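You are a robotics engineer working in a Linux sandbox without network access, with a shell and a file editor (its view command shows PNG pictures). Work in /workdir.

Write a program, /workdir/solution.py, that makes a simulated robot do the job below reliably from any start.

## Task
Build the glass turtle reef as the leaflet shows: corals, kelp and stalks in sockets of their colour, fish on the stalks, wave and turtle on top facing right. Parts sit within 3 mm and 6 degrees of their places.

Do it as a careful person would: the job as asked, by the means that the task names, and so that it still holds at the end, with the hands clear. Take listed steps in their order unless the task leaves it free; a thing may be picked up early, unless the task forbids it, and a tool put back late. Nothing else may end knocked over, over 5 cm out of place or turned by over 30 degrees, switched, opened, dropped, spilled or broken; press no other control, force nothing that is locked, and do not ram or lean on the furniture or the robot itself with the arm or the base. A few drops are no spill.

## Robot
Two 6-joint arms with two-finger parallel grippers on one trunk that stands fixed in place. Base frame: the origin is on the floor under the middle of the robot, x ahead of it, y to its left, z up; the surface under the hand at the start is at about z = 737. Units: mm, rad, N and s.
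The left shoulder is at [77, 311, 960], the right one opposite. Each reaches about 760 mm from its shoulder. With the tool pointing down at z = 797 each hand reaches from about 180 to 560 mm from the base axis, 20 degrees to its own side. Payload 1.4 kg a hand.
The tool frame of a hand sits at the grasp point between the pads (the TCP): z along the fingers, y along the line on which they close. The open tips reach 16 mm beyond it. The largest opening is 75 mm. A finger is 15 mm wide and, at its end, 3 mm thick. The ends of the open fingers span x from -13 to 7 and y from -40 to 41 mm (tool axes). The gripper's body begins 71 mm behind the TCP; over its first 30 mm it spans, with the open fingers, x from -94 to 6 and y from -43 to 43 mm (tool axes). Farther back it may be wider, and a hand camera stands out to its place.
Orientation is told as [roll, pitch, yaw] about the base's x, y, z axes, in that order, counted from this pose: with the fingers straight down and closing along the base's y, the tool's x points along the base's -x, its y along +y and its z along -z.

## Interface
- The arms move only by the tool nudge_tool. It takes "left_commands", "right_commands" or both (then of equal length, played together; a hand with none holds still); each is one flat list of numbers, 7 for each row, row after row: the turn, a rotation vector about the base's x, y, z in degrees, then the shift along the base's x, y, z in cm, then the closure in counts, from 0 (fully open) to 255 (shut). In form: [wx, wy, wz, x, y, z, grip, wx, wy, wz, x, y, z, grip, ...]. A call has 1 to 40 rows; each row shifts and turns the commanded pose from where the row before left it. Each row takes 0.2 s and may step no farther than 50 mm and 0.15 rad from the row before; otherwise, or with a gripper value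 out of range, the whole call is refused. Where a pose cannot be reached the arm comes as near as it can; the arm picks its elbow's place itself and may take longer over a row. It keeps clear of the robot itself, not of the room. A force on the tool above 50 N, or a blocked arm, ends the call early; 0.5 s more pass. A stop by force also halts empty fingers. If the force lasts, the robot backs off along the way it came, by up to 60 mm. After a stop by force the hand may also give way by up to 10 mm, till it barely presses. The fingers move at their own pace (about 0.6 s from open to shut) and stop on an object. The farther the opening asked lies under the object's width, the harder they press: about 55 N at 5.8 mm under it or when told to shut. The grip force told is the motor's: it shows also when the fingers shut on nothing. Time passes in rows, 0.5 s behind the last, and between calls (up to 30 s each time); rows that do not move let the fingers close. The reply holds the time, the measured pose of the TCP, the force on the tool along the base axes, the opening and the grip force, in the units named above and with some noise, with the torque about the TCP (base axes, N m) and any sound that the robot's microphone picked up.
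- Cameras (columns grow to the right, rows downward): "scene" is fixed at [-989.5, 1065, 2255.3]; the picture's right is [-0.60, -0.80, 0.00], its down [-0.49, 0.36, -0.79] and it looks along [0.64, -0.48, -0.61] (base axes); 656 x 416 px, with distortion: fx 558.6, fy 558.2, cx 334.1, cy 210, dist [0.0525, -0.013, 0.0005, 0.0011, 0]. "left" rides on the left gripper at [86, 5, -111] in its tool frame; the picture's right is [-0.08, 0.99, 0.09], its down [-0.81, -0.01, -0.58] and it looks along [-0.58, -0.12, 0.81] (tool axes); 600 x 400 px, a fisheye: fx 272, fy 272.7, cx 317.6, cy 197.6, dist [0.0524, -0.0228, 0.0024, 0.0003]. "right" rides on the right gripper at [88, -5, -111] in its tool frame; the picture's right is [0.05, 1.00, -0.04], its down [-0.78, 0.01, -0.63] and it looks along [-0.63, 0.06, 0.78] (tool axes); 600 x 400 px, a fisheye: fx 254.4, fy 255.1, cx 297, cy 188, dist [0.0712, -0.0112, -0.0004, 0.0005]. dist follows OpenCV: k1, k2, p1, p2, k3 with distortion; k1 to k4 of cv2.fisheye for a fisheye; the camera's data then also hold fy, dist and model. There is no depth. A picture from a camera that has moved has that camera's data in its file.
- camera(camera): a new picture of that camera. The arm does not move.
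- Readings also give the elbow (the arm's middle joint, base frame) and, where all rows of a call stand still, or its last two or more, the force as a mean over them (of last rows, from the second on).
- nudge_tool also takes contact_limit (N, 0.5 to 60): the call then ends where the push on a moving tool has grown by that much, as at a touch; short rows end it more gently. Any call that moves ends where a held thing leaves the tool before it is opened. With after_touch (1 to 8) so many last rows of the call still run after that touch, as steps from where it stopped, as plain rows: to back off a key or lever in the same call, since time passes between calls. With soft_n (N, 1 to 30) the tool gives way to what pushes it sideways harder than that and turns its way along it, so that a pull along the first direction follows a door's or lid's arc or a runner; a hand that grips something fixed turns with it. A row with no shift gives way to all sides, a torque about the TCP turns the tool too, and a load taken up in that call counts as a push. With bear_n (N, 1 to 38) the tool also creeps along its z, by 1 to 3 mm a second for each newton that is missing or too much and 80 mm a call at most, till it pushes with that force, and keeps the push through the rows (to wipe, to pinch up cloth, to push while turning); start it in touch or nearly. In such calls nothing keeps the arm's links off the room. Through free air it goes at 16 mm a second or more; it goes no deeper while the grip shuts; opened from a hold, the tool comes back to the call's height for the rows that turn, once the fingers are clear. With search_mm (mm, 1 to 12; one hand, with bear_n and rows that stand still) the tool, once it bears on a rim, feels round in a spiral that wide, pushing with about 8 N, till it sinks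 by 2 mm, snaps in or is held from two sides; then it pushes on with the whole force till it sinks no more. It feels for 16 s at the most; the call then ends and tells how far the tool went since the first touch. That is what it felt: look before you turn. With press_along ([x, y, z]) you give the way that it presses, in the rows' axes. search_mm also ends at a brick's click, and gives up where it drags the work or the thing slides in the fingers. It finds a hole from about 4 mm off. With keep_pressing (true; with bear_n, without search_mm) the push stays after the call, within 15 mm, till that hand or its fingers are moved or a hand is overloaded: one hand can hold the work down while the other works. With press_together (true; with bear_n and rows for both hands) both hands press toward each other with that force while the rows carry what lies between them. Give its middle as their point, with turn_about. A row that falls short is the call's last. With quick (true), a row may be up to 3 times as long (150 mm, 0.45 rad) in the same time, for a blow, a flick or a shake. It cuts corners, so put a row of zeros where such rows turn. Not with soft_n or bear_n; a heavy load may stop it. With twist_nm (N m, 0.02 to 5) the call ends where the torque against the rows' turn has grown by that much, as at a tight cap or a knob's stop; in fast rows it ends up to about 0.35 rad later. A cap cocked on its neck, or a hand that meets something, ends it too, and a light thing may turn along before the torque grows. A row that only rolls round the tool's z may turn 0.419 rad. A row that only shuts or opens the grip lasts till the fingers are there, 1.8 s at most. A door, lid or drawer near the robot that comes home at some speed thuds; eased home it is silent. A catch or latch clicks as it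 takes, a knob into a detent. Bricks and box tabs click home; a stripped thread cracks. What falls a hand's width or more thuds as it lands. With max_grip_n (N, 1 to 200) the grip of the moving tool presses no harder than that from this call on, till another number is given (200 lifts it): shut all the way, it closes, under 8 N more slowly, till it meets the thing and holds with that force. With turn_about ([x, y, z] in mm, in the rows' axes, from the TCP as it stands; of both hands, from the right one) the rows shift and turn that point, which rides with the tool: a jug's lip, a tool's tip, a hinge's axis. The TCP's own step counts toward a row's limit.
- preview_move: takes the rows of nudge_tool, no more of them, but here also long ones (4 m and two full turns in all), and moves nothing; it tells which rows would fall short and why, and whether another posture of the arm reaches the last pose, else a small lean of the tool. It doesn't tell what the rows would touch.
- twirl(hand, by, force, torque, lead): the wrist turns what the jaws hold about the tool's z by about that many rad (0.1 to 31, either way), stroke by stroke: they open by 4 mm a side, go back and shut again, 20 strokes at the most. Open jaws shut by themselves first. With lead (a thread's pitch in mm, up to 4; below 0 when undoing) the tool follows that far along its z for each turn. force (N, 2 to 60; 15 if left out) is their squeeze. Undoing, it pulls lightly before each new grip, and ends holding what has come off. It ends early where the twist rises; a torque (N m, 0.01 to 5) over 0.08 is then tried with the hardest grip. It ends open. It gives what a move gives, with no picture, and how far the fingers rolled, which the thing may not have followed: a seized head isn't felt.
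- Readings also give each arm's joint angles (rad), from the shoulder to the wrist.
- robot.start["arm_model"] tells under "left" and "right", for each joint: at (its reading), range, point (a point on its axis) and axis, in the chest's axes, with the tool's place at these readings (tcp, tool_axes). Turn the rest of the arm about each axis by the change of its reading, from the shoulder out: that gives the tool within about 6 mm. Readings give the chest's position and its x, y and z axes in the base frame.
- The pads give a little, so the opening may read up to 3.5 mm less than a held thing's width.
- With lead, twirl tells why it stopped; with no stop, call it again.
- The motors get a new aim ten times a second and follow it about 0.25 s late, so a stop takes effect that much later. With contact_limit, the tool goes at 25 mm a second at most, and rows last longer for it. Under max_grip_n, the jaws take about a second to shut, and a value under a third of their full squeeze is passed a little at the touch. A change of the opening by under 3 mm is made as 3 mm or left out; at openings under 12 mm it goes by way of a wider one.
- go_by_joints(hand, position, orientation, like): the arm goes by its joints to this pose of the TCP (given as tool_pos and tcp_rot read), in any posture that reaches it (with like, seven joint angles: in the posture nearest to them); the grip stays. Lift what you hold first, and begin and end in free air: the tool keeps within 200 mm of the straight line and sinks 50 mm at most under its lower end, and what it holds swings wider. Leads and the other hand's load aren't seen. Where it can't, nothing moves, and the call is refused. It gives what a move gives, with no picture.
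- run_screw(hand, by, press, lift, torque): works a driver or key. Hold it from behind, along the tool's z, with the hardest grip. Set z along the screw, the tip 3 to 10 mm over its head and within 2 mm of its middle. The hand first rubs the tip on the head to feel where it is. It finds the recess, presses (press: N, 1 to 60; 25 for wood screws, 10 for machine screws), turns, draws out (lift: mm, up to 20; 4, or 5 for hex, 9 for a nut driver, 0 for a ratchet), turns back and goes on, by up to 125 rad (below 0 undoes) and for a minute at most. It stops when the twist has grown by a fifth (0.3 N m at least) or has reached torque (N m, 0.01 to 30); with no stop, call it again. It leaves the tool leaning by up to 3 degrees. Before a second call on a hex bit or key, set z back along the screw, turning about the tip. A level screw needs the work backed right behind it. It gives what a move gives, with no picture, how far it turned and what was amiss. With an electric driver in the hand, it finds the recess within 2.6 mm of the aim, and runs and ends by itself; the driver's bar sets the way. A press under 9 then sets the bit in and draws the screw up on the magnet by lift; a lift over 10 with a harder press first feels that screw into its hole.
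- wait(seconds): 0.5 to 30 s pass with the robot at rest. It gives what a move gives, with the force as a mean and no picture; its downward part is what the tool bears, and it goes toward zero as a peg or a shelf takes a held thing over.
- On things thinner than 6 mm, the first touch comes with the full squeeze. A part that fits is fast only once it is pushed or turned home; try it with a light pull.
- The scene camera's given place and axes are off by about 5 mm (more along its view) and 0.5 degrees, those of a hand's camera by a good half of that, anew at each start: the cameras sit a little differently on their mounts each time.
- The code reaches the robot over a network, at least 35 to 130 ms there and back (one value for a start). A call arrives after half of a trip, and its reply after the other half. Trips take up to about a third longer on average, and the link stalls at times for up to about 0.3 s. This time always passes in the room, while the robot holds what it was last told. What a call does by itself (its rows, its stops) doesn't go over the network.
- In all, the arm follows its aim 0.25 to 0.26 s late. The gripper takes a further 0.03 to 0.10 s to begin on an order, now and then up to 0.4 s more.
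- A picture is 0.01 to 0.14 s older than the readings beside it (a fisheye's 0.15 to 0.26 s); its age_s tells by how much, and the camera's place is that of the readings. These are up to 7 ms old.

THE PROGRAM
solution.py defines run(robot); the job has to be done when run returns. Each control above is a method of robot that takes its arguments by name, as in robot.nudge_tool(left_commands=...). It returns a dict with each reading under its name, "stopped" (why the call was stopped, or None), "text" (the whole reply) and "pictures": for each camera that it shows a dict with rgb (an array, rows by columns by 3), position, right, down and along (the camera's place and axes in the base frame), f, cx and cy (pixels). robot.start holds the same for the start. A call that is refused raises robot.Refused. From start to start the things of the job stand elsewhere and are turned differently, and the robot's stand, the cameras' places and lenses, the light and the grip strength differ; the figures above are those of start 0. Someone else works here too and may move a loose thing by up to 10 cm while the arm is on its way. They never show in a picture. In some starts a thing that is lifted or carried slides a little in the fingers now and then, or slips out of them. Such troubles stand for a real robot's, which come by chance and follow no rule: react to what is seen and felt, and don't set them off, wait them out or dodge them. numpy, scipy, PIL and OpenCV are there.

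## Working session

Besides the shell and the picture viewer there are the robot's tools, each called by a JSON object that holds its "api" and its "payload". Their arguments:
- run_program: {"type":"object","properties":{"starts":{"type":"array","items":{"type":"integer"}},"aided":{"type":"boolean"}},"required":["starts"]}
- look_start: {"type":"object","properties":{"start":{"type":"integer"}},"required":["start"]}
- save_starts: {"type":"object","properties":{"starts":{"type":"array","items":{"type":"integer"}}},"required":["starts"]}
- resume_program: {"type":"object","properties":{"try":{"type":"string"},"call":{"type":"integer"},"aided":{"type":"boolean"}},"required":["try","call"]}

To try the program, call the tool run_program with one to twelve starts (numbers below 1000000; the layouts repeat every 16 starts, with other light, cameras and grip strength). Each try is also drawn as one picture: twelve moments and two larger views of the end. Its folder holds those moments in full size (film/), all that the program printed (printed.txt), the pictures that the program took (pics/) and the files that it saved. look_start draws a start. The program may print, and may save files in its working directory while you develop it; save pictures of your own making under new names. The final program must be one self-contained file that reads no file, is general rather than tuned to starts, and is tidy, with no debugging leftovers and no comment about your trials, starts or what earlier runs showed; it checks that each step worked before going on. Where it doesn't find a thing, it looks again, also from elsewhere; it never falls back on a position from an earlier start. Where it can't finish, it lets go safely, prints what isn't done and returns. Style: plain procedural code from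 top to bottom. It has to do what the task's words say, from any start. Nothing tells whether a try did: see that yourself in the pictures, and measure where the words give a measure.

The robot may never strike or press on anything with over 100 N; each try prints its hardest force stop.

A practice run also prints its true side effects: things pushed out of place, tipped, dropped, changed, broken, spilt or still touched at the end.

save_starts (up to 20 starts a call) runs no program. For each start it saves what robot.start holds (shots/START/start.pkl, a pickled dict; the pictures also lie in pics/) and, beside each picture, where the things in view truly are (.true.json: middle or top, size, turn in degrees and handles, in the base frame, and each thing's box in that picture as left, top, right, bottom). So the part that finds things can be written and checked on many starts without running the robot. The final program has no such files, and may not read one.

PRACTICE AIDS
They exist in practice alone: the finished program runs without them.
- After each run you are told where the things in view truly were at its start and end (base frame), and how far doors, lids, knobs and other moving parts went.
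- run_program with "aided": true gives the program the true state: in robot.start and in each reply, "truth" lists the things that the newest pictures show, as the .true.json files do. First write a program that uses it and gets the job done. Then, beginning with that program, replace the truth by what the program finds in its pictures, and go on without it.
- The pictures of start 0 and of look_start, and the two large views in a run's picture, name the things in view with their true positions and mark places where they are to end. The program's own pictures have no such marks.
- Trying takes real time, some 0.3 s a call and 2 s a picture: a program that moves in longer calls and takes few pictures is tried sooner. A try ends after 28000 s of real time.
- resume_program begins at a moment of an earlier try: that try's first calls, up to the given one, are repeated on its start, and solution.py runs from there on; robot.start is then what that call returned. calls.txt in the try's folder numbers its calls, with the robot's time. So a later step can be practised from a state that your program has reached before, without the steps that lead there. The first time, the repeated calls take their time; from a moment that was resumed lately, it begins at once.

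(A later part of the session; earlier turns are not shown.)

{"api": "run_program", "payload": {"starts": [173,174,175,182,184,186,172,181,187,165,169,161]}}

```text
start 173: the program ran to its end; ended at 1692 s after 935 calls; force stops 0; side effects: none; picture: runs/028_start173/film.png
truly, at the start (base frame, mm): brain coral middle [365.0, -241.0, 786.0], turned 16.0 degrees; anemone middle [461.0, 211.0, 788.0], turned -102.0 degrees; tube sponge middle [326.0, 199.0, 790.0], turned -4.0 degrees; fish stalk middle [432.0, -235.0, 796.0], turned 166.0 degrees; staghorn coral middle [452.0, 314.0, 791.0], turned 12.0 degrees; kelp frond middle [394.0, 205.0, 802.0], turned -112.0 degrees; tube sponge middle [317.0, 302.0, 790.0], turned -28.0 degrees; fish stalk middle [423.0, -132.0, 796.0], turned 137.0 degrees; staghorn coral middle [384.0, 308.0, 791.0], turned -119.0 degrees; kelp frond middle [491.0, -127.0, 802.0], turned 5.0 degrees; tube sponge middle [428.0, -184.0, 790.0], turned -70.0 degrees; fish stalk middle [332.0, -132.0, 794.0], turned 82.0 degrees; staghorn coral middle [500.0, -229.0, 791.0], turned 108.0 degrees; anemone middle [389.0, 256.0, 788.0], turned 138.0 degrees; brain coral middle [321.0, 251.0, 786.0], turned -156.0 degrees; little fish middle [246.0, 283.0, 782.0], turned -85.0 degrees
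truly, at the end (base frame, mm): brain coral middle [365.0, -241.0, 786.0], turned 16.0 degrees; anemone middle [461.0, 211.0, 788.0], turned -102.0 degrees; tube sponge middle [326.0, 199.0, 790.0], turned -4.0 degrees; fish stalk middle [397.0, 131.0, 799.0], turned 174.0 degrees; staghorn coral middle [452.0, 314.0, 791.0], turned 12.0 degrees; kelp frond middle [393.0, 205.0, 802.0], turned -112.0 degrees; tube sponge middle [317.0, 302.0, 790.0], turned -28.0 degrees; fish stalk middle [413.0, -62.0, 799.0], turned 127.0 degrees; staghorn coral middle [384.0, 308.0, 791.0], turned -119.0 degrees; kelp frond middle [491.0, -127.0, 802.0], turned 5.0 degrees; tube sponge middle [428.0, -184.0, 790.0], turned -70.0 degrees; fish stalk middle [477.0, 42.0, 799.0], turned 113.0 degrees; staghorn coral middle [500.0, -229.0, 791.0], turned 108.0 degrees; anemone middle [389.0, 256.0, 788.0], turned 138.0 degrees; brain coral middle [321.0, 251.0, 786.0], turned -156.0 degrees; little fish middle [477.0, 35.0, 834.0], turned 95.0 degrees

start 174: the program ran to its end; ended at 1790 s after 966 calls; force stops 0; side effects: none; picture: runs/028_start174/film.png
truly, at the start (base frame, mm): brain coral middle [357.0, 156.0, 773.0], turned -96.0 degrees; anemone middle [489.0, 95.0, 776.0], turned 140.0 degrees; tube sponge middle [464.0, -245.0, 778.0], turned -11.0 degrees; fish stalk middle [389.0, -363.0, 781.0], turned -115.0 degrees; staghorn coral middle [496.0, 198.0, 779.0], turned -137.0 degrees; kelp frond middle [393.0, -292.0, 789.0], turned 118.0 degrees; tube sponge middle [421.0, 99.0, 778.0], turned 148.0 degrees; fish stalk middle [396.0, -240.0, 784.0], turned 25.0 degrees; staghorn coral middle [321.0, -338.0, 779.0], turned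 4.0 degrees; kelp frond middle [353.0, 105.0, 789.0], turned -47.0 degrees; tube sponge middle [361.0, 207.0, 778.0], turned -117.0 degrees; fish stalk middle [306.0, -247.0, 781.0], turned -47.0 degrees; staghorn coral middle [457.0, -348.0, 779.0], turned 104.0 degrees; anemone middle [425.0, 151.0, 776.0], turned -79.0 degrees; brain coral middle [429.0, 202.0, 773.0], turned -98.0 degrees; little fish middle [287.0, 200.0, 770.0], turned -94.0 degrees
truly, at the end (base frame, mm): brain coral middle [357.0, 156.0, 773.0], turned -96.0 degrees; anemone middle [489.0, 95.0, 776.0], turned 140.0 degrees; tube sponge middle [464.0, -245.0, 778.0], turned -11.0 degrees; fish stalk middle [414.0, 27.0, 787.0], turned -16.0 degrees; staghorn coral middle [497.0, 198.0, 779.0], turned -137.0 degrees; kelp frond middle [393.0, -292.0, 789.0], turned 118.0 degrees; tube sponge middle [421.0, 99.0, 778.0], turned 148.0 degrees; fish stalk middle [478.0, -76.0, 787.0], turned 135.0 degrees; staghorn coral middle [321.0, -338.0, 779.0], turned 4.0 degrees; kelp frond middle [353.0, 105.0, 789.0], turned -47.0 degrees; tube sponge middle [361.0, 207.0, 778.0], turned -117.0 degrees; fish stalk middle [398.0, -166.0, 787.0], turned 165.0 degrees; staghorn coral middle [457.0, -348.0, 779.0], turned 104.0 degrees; anemone middle [425.0, 151.0, 776.0], turned -79.0 degrees; brain coral middle [429.0, 202.0, 773.0], turned -98.0 degrees; little fish middle [421.0, 27.0, 822.0], turned 175.0 degrees

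start 175: the program ran to its end; ended at 1890 s after 1049 calls; force stops 0; side effects: reef fish is still touched; picture: runs/028_start175/film.png
truly, at the start (base frame, mm): brain coral middle [436.0, 367.0, 773.0], turned -38.0 degrees; anemone middle [500.0, 423.0, 775.0], turned -21.0 degrees; tube sponge middle [439.0, 316.0, 777.0], turned 29.0 degrees; fish stalk middle [537.0, -120.0, 783.0], turned -167.0 degrees; staghorn coral middle [598.0, -13.0, 778.0], turned 177.0 degrees; kelp frond middle [470.0, -125.0, 788.0], turned 146.0 degrees; tube sponge middle [432.0, 419.0, 777.0], turned 116.0 degrees; fish stalk middle [530.0, -18.0, 783.0], turned -69.0 degrees; staghorn coral middle [503.0, 372.0, 778.0], turned -112.0 degrees; kelp frond middle [534.0, -69.0, 788.0], turned -107.0 degrees; tube sponge middle [567.0, 428.0, 777.0], turned 109.0 degrees; fish stalk middle [463.0, -22.0, 783.0], turned -75.0 degrees; staghorn coral middle [605.0, -115.0, 778.0], turned -99.0 degrees; anemone middle [574.0, 325.0, 775.0], turned 148.0 degrees; brain coral middle [507.0, 320.0, 773.0], turned 24.0 degrees; little fish middle [360.0, 401.0, 769.0], turned -86.0 degrees
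truly, at the end (base frame, mm): brain coral middle [436.0, 367.0, 773.0], turned -38.0 degrees; anemone middle [500.0, 423.0, 775.0], turned -21.0 degrees; tube sponge middle [439.0, 316.0, 777.0], turned 29.0 degrees; fish stalk middle [509.0, 247.0, 786.0], turned -121.0 degrees; staghorn coral middle [598.0, -13.0, 778.0], turned 177.0 degrees; kelp frond middle [470.0, -125.0, 788.0], turned 146.0 degrees; tube sponge middle [432.0, 419.0, 777.0], turned 116.0 degrees; fish stalk middle [521.0, 55.0, 786.0], turned 82.0 degrees; staghorn coral middle [503.0, 372.0, 778.0], turned -112.0 degrees; kelp frond middle [534.0, -69.0, 788.0], turned -107.0 degrees; tube sponge middle [567.0, 428.0, 777.0], turned 109.0 degrees; fish stalk middle [589.0, 155.0, 786.0], turned -61.0 degrees; staghorn coral middle [605.0, -115.0, 778.0], turned -99.0 degrees; anemone middle [575.0, 325.0, 775.0], turned 148.0 degrees; brain coral middle [507.0, 320.0, 773.0], turned 24.0 degrees; little fish middle [590.0, 152.0, 826.0], turned 93.0 degrees

start 182: the program ran to its end; ended at 1663 s after 907 calls; force stops 0; side effects: none; picture: runs/028_start182/film.png
truly, at the start (base frame, mm): brain coral middle [523.0, 110.0, 769.0], turned 65.0 degrees; anemone middle [459.0, 122.0, 771.0], turned -122.0 degrees; tube sponge middle [377.0, 37.0, 773.0], turned -145.0 degrees; fish stalk middle [364.0, -390.0, 779.0], turned 23.0 degrees; staghorn coral middle [300.0, -379.0, 774.0], turned -80.0 degrees; kelp frond middle [395.0, 134.0, 784.0], turned 79.0 degrees; tube sponge middle [441.0, 25.0, 773.0], turned 169.0 degrees; fish stalk middle [394.0, -277.0, 776.0], turned 101.0 degrees; staghorn coral middle [445.0, -306.0, 774.0], turned 148.0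 degrees; kelp frond middle [386.0, 86.0, 784.0], turned 63.0 degrees; tube sponge middle [372.0, -343.0, 773.0], turned 146.0 degrees; fish stalk middle [318.0, -282.0, 779.0], turned -46.0 degrees; staghorn coral middle [505.0, 14.0, 774.0], turned -119.0 degrees; anemone middle [427.0, -402.0, 771.0], turned 0.0 degrees; brain coral middle [450.0, 74.0, 769.0], turned -94.0 degrees; little fish middle [324.0, 135.0, 765.0], turned -101.0 degrees
truly, at the end (base frame, mm): anemone middle [459.0, 122.0, 771.0], turned -122.0 degrees; tube sponge middle [377.0, 37.0, 773.0], turned -145.0 degrees; fish stalk middle [476.0, -146.0, 782.0], turned 105.0 degrees; staghorn coral middle [300.0, -379.0, 774.0], turned -80.0 degrees; kelp frond middle [395.0, 134.0, 784.0], turned 79.0 degrees; tube sponge middle [441.0, 25.0, 773.0], turned 169.0 degrees; fish stalk middle [423.0, -42.0, 782.0], turned 91.0 degrees; staghorn coral middle [445.0, -306.0, 774.0], turned 148.0 degrees; kelp frond middle [386.0, 86.0, 784.0], turned 63.0 degrees; tube sponge middle [373.0, -343.0, 773.0], turned 146.0 degrees; fish stalk middle [389.0, -225.0, 782.0], turned -51.0 degrees; staghorn coral middle [505.0, 14.0, 774.0], turned -119.0 degrees; anemone middle [427.0, -402.0, 771.0], turned 0.0 degrees; brain coral middle [450.0, 74.0, 769.0], turned -94.0 degrees; little fish middle [383.0, -224.0, 815.0], turned -10.0 degrees; little fish middle [423.0, -40.0, 816.0], turned -177.0 degrees

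start 184: the program ran to its end; ended at 1743 s after 1084 calls; force stops 0; side effects: reef fish is still touched; picture: runs/028_start184/film.png
truly, at the start (base frame, mm): brain coral middle [435.0, -325.0, 783.0], turned -108.0 degrees; anemone middle [626.0, 86.0, 785.0], turned 17.0 degrees; tube sponge middle [581.0, -244.0, 787.0], turned 162.0 degrees; fish stalk middle [501.0, -334.0, 793.0], turned 173.0 degrees; staghorn coral middle [567.0, -343.0, 788.0], turned -89.0 degrees; kelp frond middle [560.0, 95.0, 798.0], turned 44.0 degrees; tube sponge middle [508.0, 205.0, 787.0], turned -109.0 degrees; fish stalk middle [524.0, -211.0, 790.0], turned 165.0 degrees; staghorn coral middle [494.0, 105.0, 788.0], turned 6.0 degrees; kelp frond middle [501.0, 155.0, 798.0], turned 52.0 degrees; tube sponge middle [574.0, 196.0, 787.0], turned -169.0 degrees; fish stalk middle [438.0, -201.0, 790.0], turned 77.0 degrees; staghorn coral middle [508.0, -285.0, 788.0], turned 85.0 degrees; anemone middle [640.0, 186.0, 785.0], turned -145.0 degrees; brain coral middle [567.0, 146.0, 783.0], turned -176.0 degrees; little fish middle [436.0, 202.0, 779.0], turned -98.0 degrees
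truly, at the end (base frame, mm): brain coral middle [435.0, -325.0, 783.0], turned -108.0 degrees; anemone middle [626.0, 86.0, 785.0], turned 17.0 degrees; tube sponge middle [581.0, -244.0, 787.0], turned 162.0 degrees; fish stalk middle [603.0, -77.0, 796.0], turned -167.0 degrees; staghorn coral middle [567.0, -343.0, 788.0], turned -89.0 degrees; kelp frond middle [560.0, 95.0, 798.0], turned 44.0 degrees; tube sponge middle [508.0, 205.0, 787.0], turned -109.0 degrees; fish stalk middle [549.0, 25.0, 796.0], turned -154.0 degrees; staghorn coral middle [494.0, 105.0, 788.0], turned 6.0 degrees; kelp frond middle [501.0, 154.0, 798.0], turned 52.0 degrees; tube sponge middle [574.0, 196.0, 787.0], turned -169.0 degrees; fish stalk middle [521.0, -162.0, 796.0], turned 162.0 degrees; staghorn coral middle [508.0, -285.0, 788.0], turned 85.0 degrees; anemone middle [640.0, 186.0, 785.0], turned -145.0 degrees; brain coral middle [567.0, 146.0, 783.0], turned -176.0 degrees; little fish middle [600.0, -77.0, 830.0], turned 58.0 degrees

start 186: the program ran to its end; ended at 2126 s after 1126 calls; force stops 0; side effects: none; picture: runs/028_start186/film.png
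truly, at the start (base frame, mm): brain coral middle [477.0, -278.0, 773.0], turned 28.0 degrees; anemone middle [617.0, -277.0, 776.0], turned -176.0 degrees; tube sponge middle [616.0, -172.0, 778.0], turned 169.0 degrees; fish stalk middle [547.0, -278.0, 784.0], turned -41.0 degrees; staghorn coral middle [474.0, 177.0, 779.0], turned -50.0 degrees; kelp frond middle [613.0, 284.0, 790.0], turned -18.0 degrees; tube sponge middle [613.0, 178.0, 778.0], turned -156.0 degrees; fish stalk middle [553.0, -148.0, 781.0], turned 17.0 degrees; staghorn coral middle [473.0, 230.0, 779.0], turned -135.0 degrees; kelp frond middle [543.0, 177.0, 790.0], turned -132.0 degrees; tube sponge middle [546.0, -225.0, 778.0], turned -56.0 degrees; fish stalk middle [476.0, -173.0, 784.0], turned -124.0 degrees; staghorn coral middle [473.0, 283.0, 779.0], turned -152.0 degrees; anemone middle [543.0, 283.0, 776.0], turned -57.0 degrees; brain coral middle [543.0, 230.0, 773.0], turned -87.0 degrees; little fish middle [398.0, 269.0, 770.0], turned -90.0 degrees
truly, at the end (base frame, mm): brain coral middle [477.0, -278.0, 773.0], turned 28.0 degrees; anemone middle [617.0, -277.0, 776.0], turned -176.0 degrees; tube sponge middle [616.0, -172.0, 778.0], turned 169.0 degrees; fish stalk middle [544.0, -96.0, 787.0], turned -10.0 degrees; staghorn coral middle [474.0, 177.0, 779.0], turned -50.0 degrees; kelp frond middle [613.0, 284.0, 790.0], turned -18.0 degrees; tube sponge middle [613.0, 178.0, 778.0], turned -156.0 degrees; fish stalk middle [543.0, 101.0, 787.0], turned -34.0 degrees; staghorn coral middle [473.0, 230.0, 779.0], turned -135.0 degrees; kelp frond middle [543.0, 177.0, 790.0], turned -132.0 degrees; tube sponge middle [546.0, -225.0, 778.0], turned -56.0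 degrees; fish stalk middle [616.0, 4.0, 787.0], turned -86.0 degrees; staghorn coral middle [473.0, 283.0, 779.0], turned -152.0 degrees; anemone middle [543.0, 283.0, 776.0], turned -57.0 degrees; brain coral middle [543.0, 230.0, 773.0], turned -87.0 degrees; little fish middle [544.0, -95.0, 824.0], turned 1.0 degrees

start 172: the program ran to its end; ended at 2087 s after 1146 calls; force stops 0; side effects: reef fish is still touched; picture: runs/028_start172/film.png
truly, at the start (base frame, mm): brain coral middle [561.0, 283.0, 778.0], turned -17.0 degrees; anemone middle [474.0, 367.0, 780.0], turned 32.0 degrees; tube sponge middle [420.0, 304.0, 782.0], turned 146.0 degrees; fish stalk middle [587.0, -155.0, 788.0], turned -151.0 degrees; staghorn coral middle [485.0, 318.0, 783.0], turned -171.0 degrees; kelp frond middle [431.0, 255.0, 793.0], turned -148.0 degrees; tube sponge middle [577.0, -106.0, 782.0], turned -106.0 degrees; fish stalk middle [566.0, -56.0, 788.0], turned -171.0 degrees; staghorn coral middle [496.0, 268.0, 783.0], turned 92.0 degrees; kelp frond middle [522.0, -169.0, 793.0], turned -30.0 degrees; tube sponge middle [409.0, 353.0, 782.0], turned 13.0 degrees; fish stalk middle [482.0, -75.0, 785.0], turned 16.0 degrees; staghorn coral middle [539.0, 381.0, 783.0], turned 79.0 degrees; anemone middle [631.0, -43.0, 780.0], turned -152.0 degrees; brain coral middle [652.0, -141.0, 778.0], turned 15.0 degrees; little fish middle [342.0, 326.0, 774.0], turned -88.0 degrees
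truly, at the end (base frame, mm): brain coral middle [561.0, 283.0, 778.0], turned 32.0 degrees; anemone middle [474.0, 367.0, 780.0], turned 32.0 degrees; tube sponge middle [420.0, 304.0, 782.0], turned 146.0 degrees; fish stalk middle [545.0, 13.0, 791.0], turned -157.0 degrees; staghorn coral middle [485.0, 318.0, 783.0], turned -171.0 degrees; kelp frond middle [431.0, 255.0, 793.0], turned -148.0 degrees; tube sponge middle [577.0, -106.0, 782.0], turned -106.0 degrees; fish stalk middle [505.0, 197.0, 791.0], turned -179.0 degrees; staghorn coral middle [496.0, 268.0, 783.0], turned 92.0 degrees; kelp frond middle [522.0, -169.0, 793.0], turned -30.0 degrees; tube sponge middle [409.0, 353.0, 782.0], turned 13.0 degrees; fish stalk middle [597.0, 118.0, 791.0], turned 16.0 degrees; staghorn coral middle [539.0, 381.0, 783.0], turned 79.0 degrees; anemone middle [631.0, -43.0, 780.0], turned -152.0 degrees; brain coral middle [652.0, -141.0, 778.0], turned 15.0 degrees; little fish middle [503.0, 197.0, 826.0], turned -169.0 degrees

start 181: the program ran to its end; ended at 1981 s after 1056 calls; force stops 0; side effects: the hand isn't clear of reef fish; picture: runs/028_start181/film.png
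truly, at the start (base frame, mm): brain coral middle [509.0, 112.0, 776.0], turned 125.0 degrees; anemone middle [550.0, 0.0, 778.0], turned 89.0 degrees; tube sponge middle [423.0, 30.0, 780.0], turned -114.0 degrees; fish stalk middle [391.0, -401.0, 786.0], turned -39.0 degrees; staghorn coral middle [477.0, -319.0, 781.0], turned -30.0 degrees; kelp frond middle [455.0, -415.0, 791.0], turned 94.0 degrees; tube sponge middle [327.0, -386.0, 780.0], turned 135.0 degrees; fish stalk middle [413.0, -304.0, 786.0], turned 59.0 degrees; staghorn coral middle [486.0, 15.0, 781.0], turned 67.0 degrees; kelp frond middle [497.0, 63.0, 791.0], turned 123.0 degrees; tube sponge middle [402.0, -353.0, 780.0], turned -119.0 degrees; fish stalk middle [349.0, -289.0, 786.0], turned 131.0 degrees; staghorn coral middle [445.0, 126.0, 781.0], turned -173.0 degrees; anemone middle [572.0, 97.0, 778.0], turned -41.0 degrees; brain coral middle [434.0, 78.0, 776.0], turned 129.0 degrees; little fish middle [374.0, 130.0, 773.0], turned -103.0 degrees
truly, at the end (base frame, mm): brain coral middle [509.0, 112.0, 776.0], turned 125.0 degrees; anemone middle [550.0, 0.0, 778.0], turned 89.0 degrees; tube sponge middle [423.0, 30.0, 780.0], turned -114.0 degrees; fish stalk middle [514.0, -160.0, 789.0], turned 59.0 degrees; staghorn coral middle [477.0, -319.0, 781.0], turned -30.0 degrees; kelp frond middle [455.0, -415.0, 791.0], turned 94.0 degrees; tube sponge middle [327.0, -386.0, 780.0], turned 135.0 degrees; fish stalk middle [468.0, -54.0, 789.0], turned -159.0 degrees; staghorn coral middle [486.0, 15.0, 781.0], turned 67.0 degrees; kelp frond middle [497.0, 63.0, 791.0], turned 123.0 degrees; tube sponge middle [402.0, -353.0, 780.0], turned -119.0 degrees; fish stalk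 middle [428.0, -235.0, 789.0], turned 135.0 degrees; staghorn coral middle [445.0, 126.0, 781.0], turned -173.0 degrees; anemone middle [572.0, 97.0, 778.0], turned -41.0 degrees; brain coral middle [434.0, 78.0, 776.0], turned 129.0 degrees; little fish middle [428.0, -235.0, 823.0], turned -11.0 degrees

start 187: the program ran to its end; ended at 1988 s after 1097 calls; force stops 0; side effects: the hand isn't clear of reef fish; picture: runs/028_start187/film.png
truly, at the start (base frame, mm): brain coral middle [354.0, 212.0, 787.0], turned 118.0 degrees; anemone middle [488.0, 166.0, 789.0], turned 23.0 degrees; tube sponge middle [419.0, 264.0, 791.0], turned -170.0 degrees; fish stalk middle [435.0, -264.0, 797.0], turned 179.0 degrees; staghorn coral middle [498.0, -163.0, 792.0], turned -177.0 degrees; kelp frond middle [353.0, 262.0, 802.0], turned 9.0 degrees; tube sponge middle [422.0, 164.0, 791.0], turned 160.0 degrees; fish stalk middle [446.0, -142.0, 794.0], turned 115.0 degrees; staghorn coral middle [420.0, 214.0, 792.0], turned -67.0 degrees; kelp frond middle [433.0, -215.0, 802.0], turned 37.0 degrees; tube sponge middle [356.0, 162.0, 791.0], turned 58.0 degrees; fish stalk middle [366.0, -167.0, 797.0], turned -67.0 degrees; staghorn coral middle [484.0, 266.0, 792.0], turned -107.0 degrees; anemone middle [501.0, -262.0, 789.0], turned -48.0 degrees; brain coral middle [369.0, -266.0, 787.0], turned 97.0 degrees; little fish middle [283.0, 247.0, 783.0], turned -88.0 degrees
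truly, at the end (base frame, mm): anemone middle [488.0, 166.0, 789.0], turned 23.0 degrees; tube sponge middle [419.0, 264.0, 791.0], turned -170.0 degrees; fish stalk middle [428.0, -93.0, 800.0], turned 171.0 degrees; staghorn coral middle [498.0, -163.0, 792.0], turned -177.0 degrees; kelp frond middle [353.0, 262.0, 802.0], turned 9.0 degrees; tube sponge middle [422.0, 164.0, 791.0], turned 160.0 degrees; fish stalk middle [420.0, 94.0, 800.0], turned 59.0 degrees; staghorn coral middle [420.0, 214.0, 792.0], turned -67.0 degrees; kelp frond middle [433.0, -215.0, 802.0], turned 37.0 degrees; tube sponge middle [356.0, 162.0, 791.0], turned 58.0 degrees; fish stalk middle [494.0, 4.0, 800.0], turned -131.0 degrees; staghorn coral middle [484.0, 266.0, 792.0], turned -107.0 degrees; anemone middle [501.0, -262.0, 789.0], turned -48.0 degrees; brain coral middle [369.0, -266.0, 787.0], turned 97.0 degrees; little fish middle [421.0, 97.0, 834.0], turned -156.0 degrees; little fish middle [493.0, 4.0, 834.0], turned 82.0 degrees

start 165: the program ran to its end; ended at 1814 s after 1047 calls; force stops 0; side effects: reef fish is still touched; picture: runs/028_start165/film.png
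truly, at the start (base frame, mm): brain coral middle [509.0, 112.0, 776.0], turned 125.0 degrees; anemone middle [550.0, 0.0, 778.0], turned 89.0 degrees; tube sponge middle [423.0, 30.0, 780.0], turned -114.0 degrees; fish stalk middle [391.0, -401.0, 786.0], turned -39.0 degrees; staghorn coral middle [477.0, -319.0, 781.0], turned -30.0 degrees; kelp frond middle [455.0, -415.0, 791.0], turned 94.0 degrees; tube sponge middle [327.0, -386.0, 780.0], turned 135.0 degrees; fish stalk middle [413.0, -304.0, 786.0], turned 59.0 degrees; staghorn coral middle [486.0, 15.0, 781.0], turned 67.0 degrees; kelp frond middle [497.0, 63.0, 791.0], turned 123.0 degrees; tube sponge middle [402.0, -353.0, 780.0], turned -119.0 degrees; fish stalk middle [349.0, -289.0, 786.0], turned 131.0 degrees; staghorn coral middle [445.0, 126.0, 781.0], turned -173.0 degrees; anemone middle [572.0, 97.0, 778.0], turned -41.0 degrees; brain coral middle [434.0, 78.0, 776.0], turned 129.0 degrees; little fish middle [374.0, 130.0, 773.0], turned -103.0 degrees
truly, at the end (base frame, mm): brain coral middle [509.0, 112.0, 776.0], turned 125.0 degrees; anemone middle [550.0, 0.0, 778.0], turned 89.0 degrees; tube sponge middle [423.0, 30.0, 780.0], turned -114.0 degrees; fish stalk middle [515.0, -161.0, 789.0], turned 50.0 degrees; staghorn coral middle [477.0, -319.0, 781.0], turned -30.0 degrees; kelp frond middle [455.0, -415.0, 791.0], turned 94.0 degrees; tube sponge middle [327.0, -386.0, 780.0], turned 135.0 degrees; fish stalk middle [465.0, -54.0, 789.0], turned 179.0 degrees; staghorn coral middle [486.0, 15.0, 781.0], turned 67.0 degrees; tube sponge middle [402.0, -353.0, 780.0], turned -119.0 degrees; fish stalk middle [429.0, -235.0, 789.0], turned 130.0 degrees; anemone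 middle [572.0, 97.0, 778.0], turned -41.0 degrees; little fish middle [432.0, -236.0, 824.0], turned -6.0 degrees; little fish middle [465.0, -54.0, 823.0], turned 176.0 degrees; little fish middle [514.0, -167.0, 823.0], turned 78.0 degrees; breaking wave middle [255.0, -72.0, 767.0], turned 105.0 degrees

start 169: the program ran to its end; ended at 1910 s after 986 calls; force stops 0; side effects: none; picture: runs/028_start169/film.png
truly, at the start (base frame, mm): brain coral middle [484.0, -139.0, 785.0], turned -105.0 degrees; anemone middle [347.0, 333.0, 787.0], turned 107.0 degrees; tube sponge middle [346.0, 382.0, 789.0], turned 5.0 degrees; fish stalk middle [418.0, -140.0, 795.0], turned -40.0 degrees; staghorn coral middle [412.0, 383.0, 790.0], turned 50.0 degrees; kelp frond middle [353.0, -141.0, 800.0], turned 25.0 degrees; tube sponge middle [478.0, 285.0, 789.0], turned 163.0 degrees; fish stalk middle [417.0, -41.0, 795.0], turned 124.0 degrees; staghorn coral middle [348.0, 284.0, 790.0], turned -108.0 degrees; kelp frond middle [418.0, -91.0, 800.0], turned 165.0 degrees; tube sponge middle [413.0, 284.0, 789.0], turned -159.0 degrees; fish stalk middle [352.0, -42.0, 795.0], turned -131.0 degrees; staghorn coral middle [482.0, -41.0, 790.0], turned 112.0 degrees; anemone middle [412.0, 334.0, 787.0], turned -106.0 degrees; brain coral middle [477.0, 384.0, 785.0], turned 122.0 degrees; little fish middle [277.0, 369.0, 782.0], turned -89.0 degrees
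truly, at the end (base frame, mm): brain coral middle [484.0, -139.0, 785.0], turned -105.0 degrees; anemone middle [347.0, 333.0, 787.0], turned 107.0 degrees; tube sponge middle [346.0, 382.0, 789.0], turned 5.0 degrees; fish stalk middle [413.0, 29.0, 798.0], turned 56.0 degrees; staghorn coral middle [412.0, 383.0, 790.0], turned 50.0 degrees; kelp frond middle [353.0, -141.0, 800.0], turned 25.0 degrees; tube sponge middle [478.0, 285.0, 789.0], turned 163.0 degrees; fish stalk middle [412.0, 214.0, 798.0], turned -33.0 degrees; staghorn coral middle [348.0, 284.0, 790.0], turned -108.0 degrees; kelp frond middle [418.0, -91.0, 800.0], turned 165.0 degrees; tube sponge middle [413.0, 284.0, 789.0], turned -159.0 degrees; fish stalk middle [481.0, 121.0, 798.0], turned 110.0 degrees; staghorn coral middle [482.0, -41.0, 790.0], turned 112.0 degrees; anemone middle [412.0, 334.0, 787.0], turned -106.0 degrees; little fish middle [482.0, 115.0, 831.0], turned 90.0 degrees; little fish middle [418.0, 215.0, 831.0], turned -180.0 degrees

start 161: the program ran to its end; ended at 2042 s after 1056 calls; force stops 0; side effects: none; picture: runs/028_start161/film.png
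truly, at the start (base frame, mm): brain coral middle [506.0, -209.0, 781.0], turned 161.0 degrees; anemone middle [501.0, 212.0, 783.0], turned 122.0 degrees; tube sponge middle [505.0, -112.0, 785.0], turned -31.0 degrees; fish stalk middle [444.0, -231.0, 788.0], turned 149.0 degrees; staghorn coral middle [437.0, 210.0, 786.0], turned -123.0 degrees; kelp frond middle [371.0, 308.0, 796.0], turned 36.0 degrees; tube sponge middle [372.0, 259.0, 785.0], turned 69.0 degrees; fish stalk middle [438.0, -87.0, 788.0], turned 49.0 degrees; staghorn coral middle [500.0, 309.0, 786.0], turned -28.0 degrees; kelp frond middle [372.0, 210.0, 796.0], turned 154.0 degrees; tube sponge middle [441.0, -162.0, 785.0], turned 26.0 degrees; fish stalk middle [376.0, -113.0, 791.0], turned 30.0 degrees; staghorn coral middle [436.0, 309.0, 786.0], turned 160.0 degrees; anemone middle [436.0, 260.0, 783.0], turned 40.0 degrees; brain coral middle [377.0, -211.0, 781.0], turned 28.0 degrees; little fish middle [302.0, 295.0, 778.0], turned -89.0 degrees
truly, at the end (base frame, mm): brain coral middle [506.0, -209.0, 781.0], turned 161.0 degrees; anemone middle [501.0, 212.0, 783.0], turned 122.0 degrees; tube sponge middle [505.0, -112.0, 785.0], turned -31.0 degrees; fish stalk middle [434.0, 141.0, 794.0], turned 147.0 degrees; staghorn coral middle [437.0, 210.0, 786.0], turned -123.0 degrees; kelp frond middle [371.0, 308.0, 796.0], turned 36.0 degrees; tube sponge middle [372.0, 259.0, 785.0], turned 69.0 degrees; fish stalk middle [438.0, -42.0, 794.0], turned 57.0 degrees; staghorn coral middle [500.0, 309.0, 786.0], turned -28.0 degrees; kelp frond middle [372.0, 210.0, 796.0], turned 154.0 degrees; tube sponge middle [441.0, -162.0, 785.0], turned 26.0 degrees; fish stalk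 middle [504.0, 53.0, 794.0], turned 71.0 degrees; staghorn coral middle [436.0, 309.0, 786.0], turned 160.0 degrees; anemone middle [436.0, 260.0, 783.0], turned 40.0 degrees; brain coral middle [377.0, -211.0, 781.0], turned 28.0 degrees; little fish middle [505.0, 53.0, 828.0], turned 97.0 degrees
```

```bash
cd /workdir && cat > dev/t_push.py <<'E'
import glob,json,sys,numpy as np,collections
R=[]
for d in sorted(glob.glob('runs/%s_*'%sys.argv[1])):
    for l in open(d+'/notes.txt'):
        if ' EXP ' in l: R.append(dict(json.loads(l[l.index('{'):]),start=d[-3:]))
ok=lambda v:v['end'] is not None and v['end'][1]>-4.5 and v['end'][3]>-1.6
P=[v for v in R if v['kind']=='push']; O=[v for v in R if v['kind']=='old']
def by(L,f,name):
    g=collections.defaultdict(list)
    for v in L: g[f(v)].append(ok(v))
    print(name,' '.join('%s:%d/%d'%(k,sum(x),len(x)) for k,x in sorted(g.items())))
if __name__=='__main__':
    by(R,lambda v:v['kind'],'kind')
    for k in sys.argv[2:]: by(P,lambda v:v[k],k)
    by(P,lambda v:(round(v['z'][0],1),round(abs(v['z'][1]),1),'edge' if abs(v['y'][0])<.1 else 'face'),'ori')
    by(P,lambda v:v['start']+'/'+str(v['step']),'push'); by(O,lambda v:v['start']+'/'+str(v['step']),'old')
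    print('yaw change',np.percentile([abs(v['end'][2]-v['before'][2]) for v in P if v['end']],[25,50,75,90]),'yaw end',np.percentile([abs(v['end'][2]) for v in P if v['end']],[25,50,75,90]))
E
python3 dev/t_push.py 028 fwd rise stride endz step
```

```text
kind old:22/43 push:161/165 tip:1/182
fwd 6.0:70/73 8.5:91/92
rise 1.5:84/87 4.0:77/78
stride 0.5:83/86 1.5:78/79
endz -3.0:72/75 1.0:89/90
step 15:45/46 16:50/52 17:66/67
ori (0.0, 0.0, 'edge'):0/1 (0.0, 0.0, 'face'):15/15 (0.0, 0.3, 'edge'):7/8 (0.0, 0.3, 'face'):47/48 (0.0, 0.5, 'edge'):2/2 (0.0, 0.5, 'face'):36/36 (0.0, 0.7, 'edge'):1/1 (0.0, 0.7, 'face'):15/15 (0.0, 0.9, 'face'):15/15 (0.3, 0.0, 'face'):12/12 (0.5, 0.0, 'edge'):2/3 (0.5, 0.0, 'face'):9/9
push 161/15:6/6 161/16:5/5 161/17:6/6 165/15:2/3 165/16:3/3 165/17:3/3 169/15:1/1 169/16:6/6 169/17:6/6 172/15:1/1 172/16:7/7 172/17:9/9 173/15:2/2 173/16:3/4 173/17:6/6 174/15:5/5 174/16:3/3 174/17:4/4 175/15:4/4 175/16:5/5 175/17:6/6 181/15:5/5 181/16:6/6 181/17:5/6 182/15:4/4 182/16:2/3 182/17:3/3 184/15:4/4 184/17:5/5 186/15:6/6 186/16:5/5 186/17:6/6 187/15:5/5 187/16:5/5 187/17:7/7
old 161/16:1/1 161/17:1/1 165/15:3/3 165/16:1/4 165/17:0/2 169/15:3/3 172/15:0/2 173/15:0/2 173/16:1/1 174/15:0/1 174/16:1/1 174/17:1/2 175/16:1/1 181/15:0/1 181/17:0/1 182/15:2/2 182/16:1/2 184/15:0/1 184/16:3/4 184/17:2/4 187/15:0/2 187/16:1/1 187/17:0/1
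yaw change [1.11  2.27  5.27  9.496] yaw end [1.11 2.67 5.25 9.32]
```

```bash
cd /workdir && cat > tmp/t.py <<'E'
import sys; sys.argv=['','028']; __name__='x'
exec(open('dev/t_push.py').read())
P=[v for v in P if v['end'] and abs(v['y'][0])>.1]
def st(f,name):
    g=collections.defaultdict(list)
    for v in P: g[f(v)].append(v['end'][2]-v['before'][2])
    print(name,' | '.join('%s: n%d m%.1f mad%.1f'%(k,len(x),np.median(x),np.mean(np.abs(x))) for k,x in sorted(g.items())))
for k in 'fwd rise stride endz'.split(): st(lambda v:v[k],k)
st(lambda v:(v['step'],v['hand']),'step')
st(lambda v:(round(v['z'][0],1),round(v['z'][1],1)),'ori')
st(lambda v:round(v['miss']),'miss')
b=np.array([[v['before'][2],v['end'][2]] for v in P]); print(np.corrcoef(b.T), np.polyfit(*b.T,1), b.std(0))
print(np.percentile([v['end'] for v in P],[5,25,50,75,95],axis=0).round(1))
g=collections.defaultdict(list)
for v in P: g[v['start'],v['step']].append('%.0f%s'%(v['end'][2]-v['before'][2],v['hand'][0]))
for k in g: print(*k,*g[k],end=' | ')
E
python3 tmp/t.py
```

```text
fwd 6.0: n66 m0.5 mad2.8 | 8.5: n84 m-0.7 mad4.3
rise 1.5: n79 m-0.8 mad3.7 | 4.0: n71 m0.4 mad3.5
stride 0.5: n77 m0.0 mad3.4 | 1.5: n73 m-0.6 mad3.8
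endz -3.0: n68 m-0.7 mad4.0 | 1.0: n82 m-0.0 mad3.3
step (15, 'left'): n15 m1.4 mad4.4 | (15, 'right'): n26 m-2.1 mad4.7 | (16, 'left'): n33 m-0.6 mad2.2 | (16, 'right'): n9 m3.1 mad5.1 | (17, 'left'): n21 m-2.3 mad4.2 | (17, 'right'): n46 m2.1 mad3.2
ori (0.0, -0.9): n10 m2.3 mad5.0 | (0.0, -0.7): n13 m-1.0 mad3.6 | (0.0, -0.5): n15 m-1.9 mad5.5 | (0.0, -0.3): n24 m-1.5 mad4.6 | (0.0, 0.0): n15 m-0.1 mad3.8 | (0.0, 0.3): n24 m0.2 mad2.3 | (0.0, 0.5): n21 m0.3 mad1.8 | (0.0, 0.7): n2 m6.6 mad6.6 | (0.0, 0.9): n5 m1.7 mad2.8 | (0.3, 0.0): n12 m-0.8 mad3.1 | (0.5, 0.0): n9 m1.6 mad4.1
miss 0: n18 m-0.7 mad3.5 | 1: n127 m-0.1 mad3.5 | 2: n2 m1.1 mad2.5 | 3: n1 m-7.9 mad7.9 | 4: n1 m-9.6 mad9.6 | 6: n1 m7.8 mad7.8
[[1.         0.15035852]
 [0.15035852 1.        ]] [ 0.38718717 -0.33791542] [1.92140858 4.94780577]
[[-1.7 -0.5 -9.5  0.2 -0.9 -0.5]
 [-0.9  3.6 -2.9  4.  -0.4 -0.3]
 [-0.1  4.1 -0.5  4.2 -0.1 -0.2]
 [ 0.6  4.5  2.2  4.3  0.3 -0.1]
 [ 1.5  4.9  7.5  4.5  1.3  0.2]]
161 17 6r -2l 8r -2l -6l 2r | 161 16 -4l 1l -1l -4l -1l | 161 15 -2r -10r -2r 3l | 165 15 -10r 11l | 165 16 15r 3r 8r | 165 17 0r 4r 1r | 169 17 -10l 3r 4r 2l 3r -4l | 169 16 -6l -0l 0l -9l -4l | 169 15 -5l | 172 17 2r -1l 2r 2r -2l -2l -10l -6l 1l | 172 15 14l | 172 16 -2l 1l -4l 2l 0l 0l -0l | 173 17 -9l 4r -1r -8l -4l 5r | 173 15 1r 3l | 173 16 -5l -2l | 174 15 -1r -1r -5r -4r | 174 17 2r 4r -1r -1r | 174 16 -2l 2r | 175 17 10r -1l 0l 1r -1l 0l | 175 16 -1l -0l 2l 1l -3l | 175 15 -0l -1l 5l -2l | 181 15 -2r -4r -5l -4r -5r | 181 16 -1r 0r 1r 4r | 181 17 -1r 4r 8r -2r 3r 1r | 182 15 -1r -3r -1r | 182 16 12r | 182 17 2r -4r -6r | 184 17 8r 4r 6r 2r -1r | 184 15 4l 7r -3l -22r | 186 15 2r -1r 8l 1l 12r -0r | 186 16 5l 1l 2l 6l -0l | 186 17 5r 0r 2r 4r -2r 3r | 187 17 2r 1r -1r -10l 1r 9r -7l | 187 15 -1r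 -3r -8r -1l -10r | 187 16 -1l -2l -1l | 
```

```bash
cd /workdir && cat > tmp/t.py <<'E'
import sys; sys.argv=['','026']; __name__='x'
exec(open('dev/t_push.py').read())
N=[v for v in R if v.get('held') and v['end']]
for lo,hi in ((-3,-.5),(-.5,.3),(.3,.8),(.8,1.3),(1.3,1.8),(1.8,2.3),(2.3,5)):
    print(lo,hi,*sorted('%.1f%s'%(v['end'][3],'t'*(v['end'][1]<-3)) for v in N if lo<=v['held'][3]<hi))
sys.argv=['','028']
exec(open('dev/t_push.py').read())
for v in P:
    if v['end'] and v['end'][3]<3.3: print(v['start'],v['step'],v['call'],v['z'],v['y'],v['fwd'],v['rise'],v['stride'],v['endz'],v['end'])
E
python3 tmp/t.py
```

```text
-3 -0.5 -0.5 -1.1t -1.3t -1.9t -2.7t -2.9t -3.2t -3.5t -3.5t -3.5t -3.6t -4.1t -4.2t 0.1
-0.5 0.3 -0.1 -0.1t -0.1t -0.3 -0.3 -0.4 -0.6 -0.7 -0.8 -0.8 -0.8t -0.8t -0.9 -0.9t -1.1t -1.1t -1.1t -1.1t -1.3t -1.5 -1.8 -1.8t -1.9t -2.0t -2.1t -3.1t -3.2t -3.2t -3.4t -3.5t -3.5t -3.6t -3.6t -3.7 -3.7t -3.8t -3.8t -4.2t -4.2t -4.3t -4.8t 0.0
0.3 0.8 -0.1 -0.1 -0.2t -0.3 -0.3t -0.4 -0.6 -0.7 -0.8t -1.0 -1.6 -1.7t -2.2 -2.9t -3.0t -3.0t -3.1t -3.1t -3.1t -3.2t -3.6t -3.6t -3.7t -4.2t
0.8 1.3 -0.0 -0.2 -0.2t -0.6t -1.0t -1.6t -1.7 -1.7t -1.8t -2.3 -2.6 -2.7t -3.2t -3.2t -3.4t -3.5t -3.7t -3.8t
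1.3 1.8 -0.0 -0.2 -0.3 -0.6 -0.8t -0.8t -0.8t -1.1 -1.2t -1.2t -2.2 -2.4t -2.7t -2.8t -3.0t -3.0t -3.0t -3.5t -3.5t -3.5t -3.5t -3.8t -3.9t -4.5t 0.3
1.8 2.3 -0.2 -0.6 -0.8t -1.1 -1.3 -1.3 -1.3 -1.4 -1.5 -1.5t -1.7 -1.7 -1.8t -2.3t -2.4t -2.5t -2.5t -2.5t -2.9 -3.1t -3.2t -3.4t -3.4t -3.5t -3.9t -3.9t -4.2t 0.0 0.3
2.3 5 -0.7 -1.3t -3.0t -3.4t -3.4t
161 17 379 [0.0, 0.71, -0.71] [-1.0, 0.0, 0.0] 6.0 4.0 1.5 1.0 [-1.61, -1.06, 8.93, 0.15, 0.11, -0.02]
165 15 397 [0.5, 0.0, -0.87] [-0.0, -1.0, -0.0] 6.0 1.5 1.5 -3.0 [-6.85, -9.15, -10.07, -1.08, 2.74, 0.06]
173 17 390 [0.0, 0.0, -1.0] [-1.0, 0.0, 0.0] 8.5 4.0 1.5 1.0 [0.14, -1.5, 2.98, -0.33, 0.26, -0.08]
173 17 426 [0.0, 0.5, -0.87] [1.0, -0.0, -0.0] 6.0 4.0 1.5 -3.0 [-0.56, -1.43, -1.15, -0.14, -0.31, -0.11]
173 16 469 [0.0, 0.0, -1.0] [-0.0, -1.0, 0.0] 6.0 1.5 0.5 -3.0 [1.68, -11.58, -0.88, -3.14, -1.33, -0.08]
174 15 725 [0.26, 0.0, -0.97] [0.97, -0.0, 0.26] 8.5 1.5 0.5 1.0 [-0.71, -0.37, -4.02, -0.79, -0.07, -0.51]
181 17 557 [0.0, 0.26, -0.97] [-1.0, 0.0, 0.0] 6.0 1.5 1.5 -3.0 [0.48, -0.79, 0.79, -0.13, 0.45, -0.24]
181 17 679 [0.0, -0.26, -0.97] [-1.0, 0.0, -0.0] 6.0 4.0 0.5 1.0 [-1.85, -11.58, 7.31, -2.6, 1.79, 0.27]
181 17 949 [0.0, 0.5, -0.87] [1.0, -0.0, -0.0] 6.0 4.0 0.5 1.0 [-0.94, 4.95, 5.54, 3.19, 1.45, -0.01]
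181 17 995 [0.0, 0.0, -1.0] [-1.0, 0.0, 0.0] 6.0 1.5 1.5 -3.0 [-0.01, -0.56, 2.61, -0.17, 0.32, -0.11]
182 16 497 [0.0, -0.26, -0.97] [1.0, -0.0, 0.0] 6.0 1.5 1.5 1.0 [0.5, -0.15, 9.91, 0.33, -0.08, -0.3]
182 16 541 [0.0, -0.26, -0.97] [-0.0, -0.97, 0.26] 8.5 1.5 0.5 -3.0 [8.15, -6.52, 18.14, 0.5, -3.6, 0.42]
182 17 637 [0.0, 0.26, -0.97] [-1.0, 0.0, 0.0] 8.5 1.5 1.5 -3.0 [0.87, -0.97, -5.47, 0.51, -0.09, -0.11]
182 17 684 [0.0, 0.0, -1.0] [-1.0, 0.0, 0.0] 6.0 1.5 1.5 -3.0 [0.48, -1.0, -6.39, 0.03, -0.11, 0.08]
187 16 1049 [0.0, -0.5, -0.87] [-0.0, -0.87, 0.5] 6.0 4.0 1.5 -3.0 [3.82, 0.95, 22.62, 1.1, -2.22, 0.13]
```

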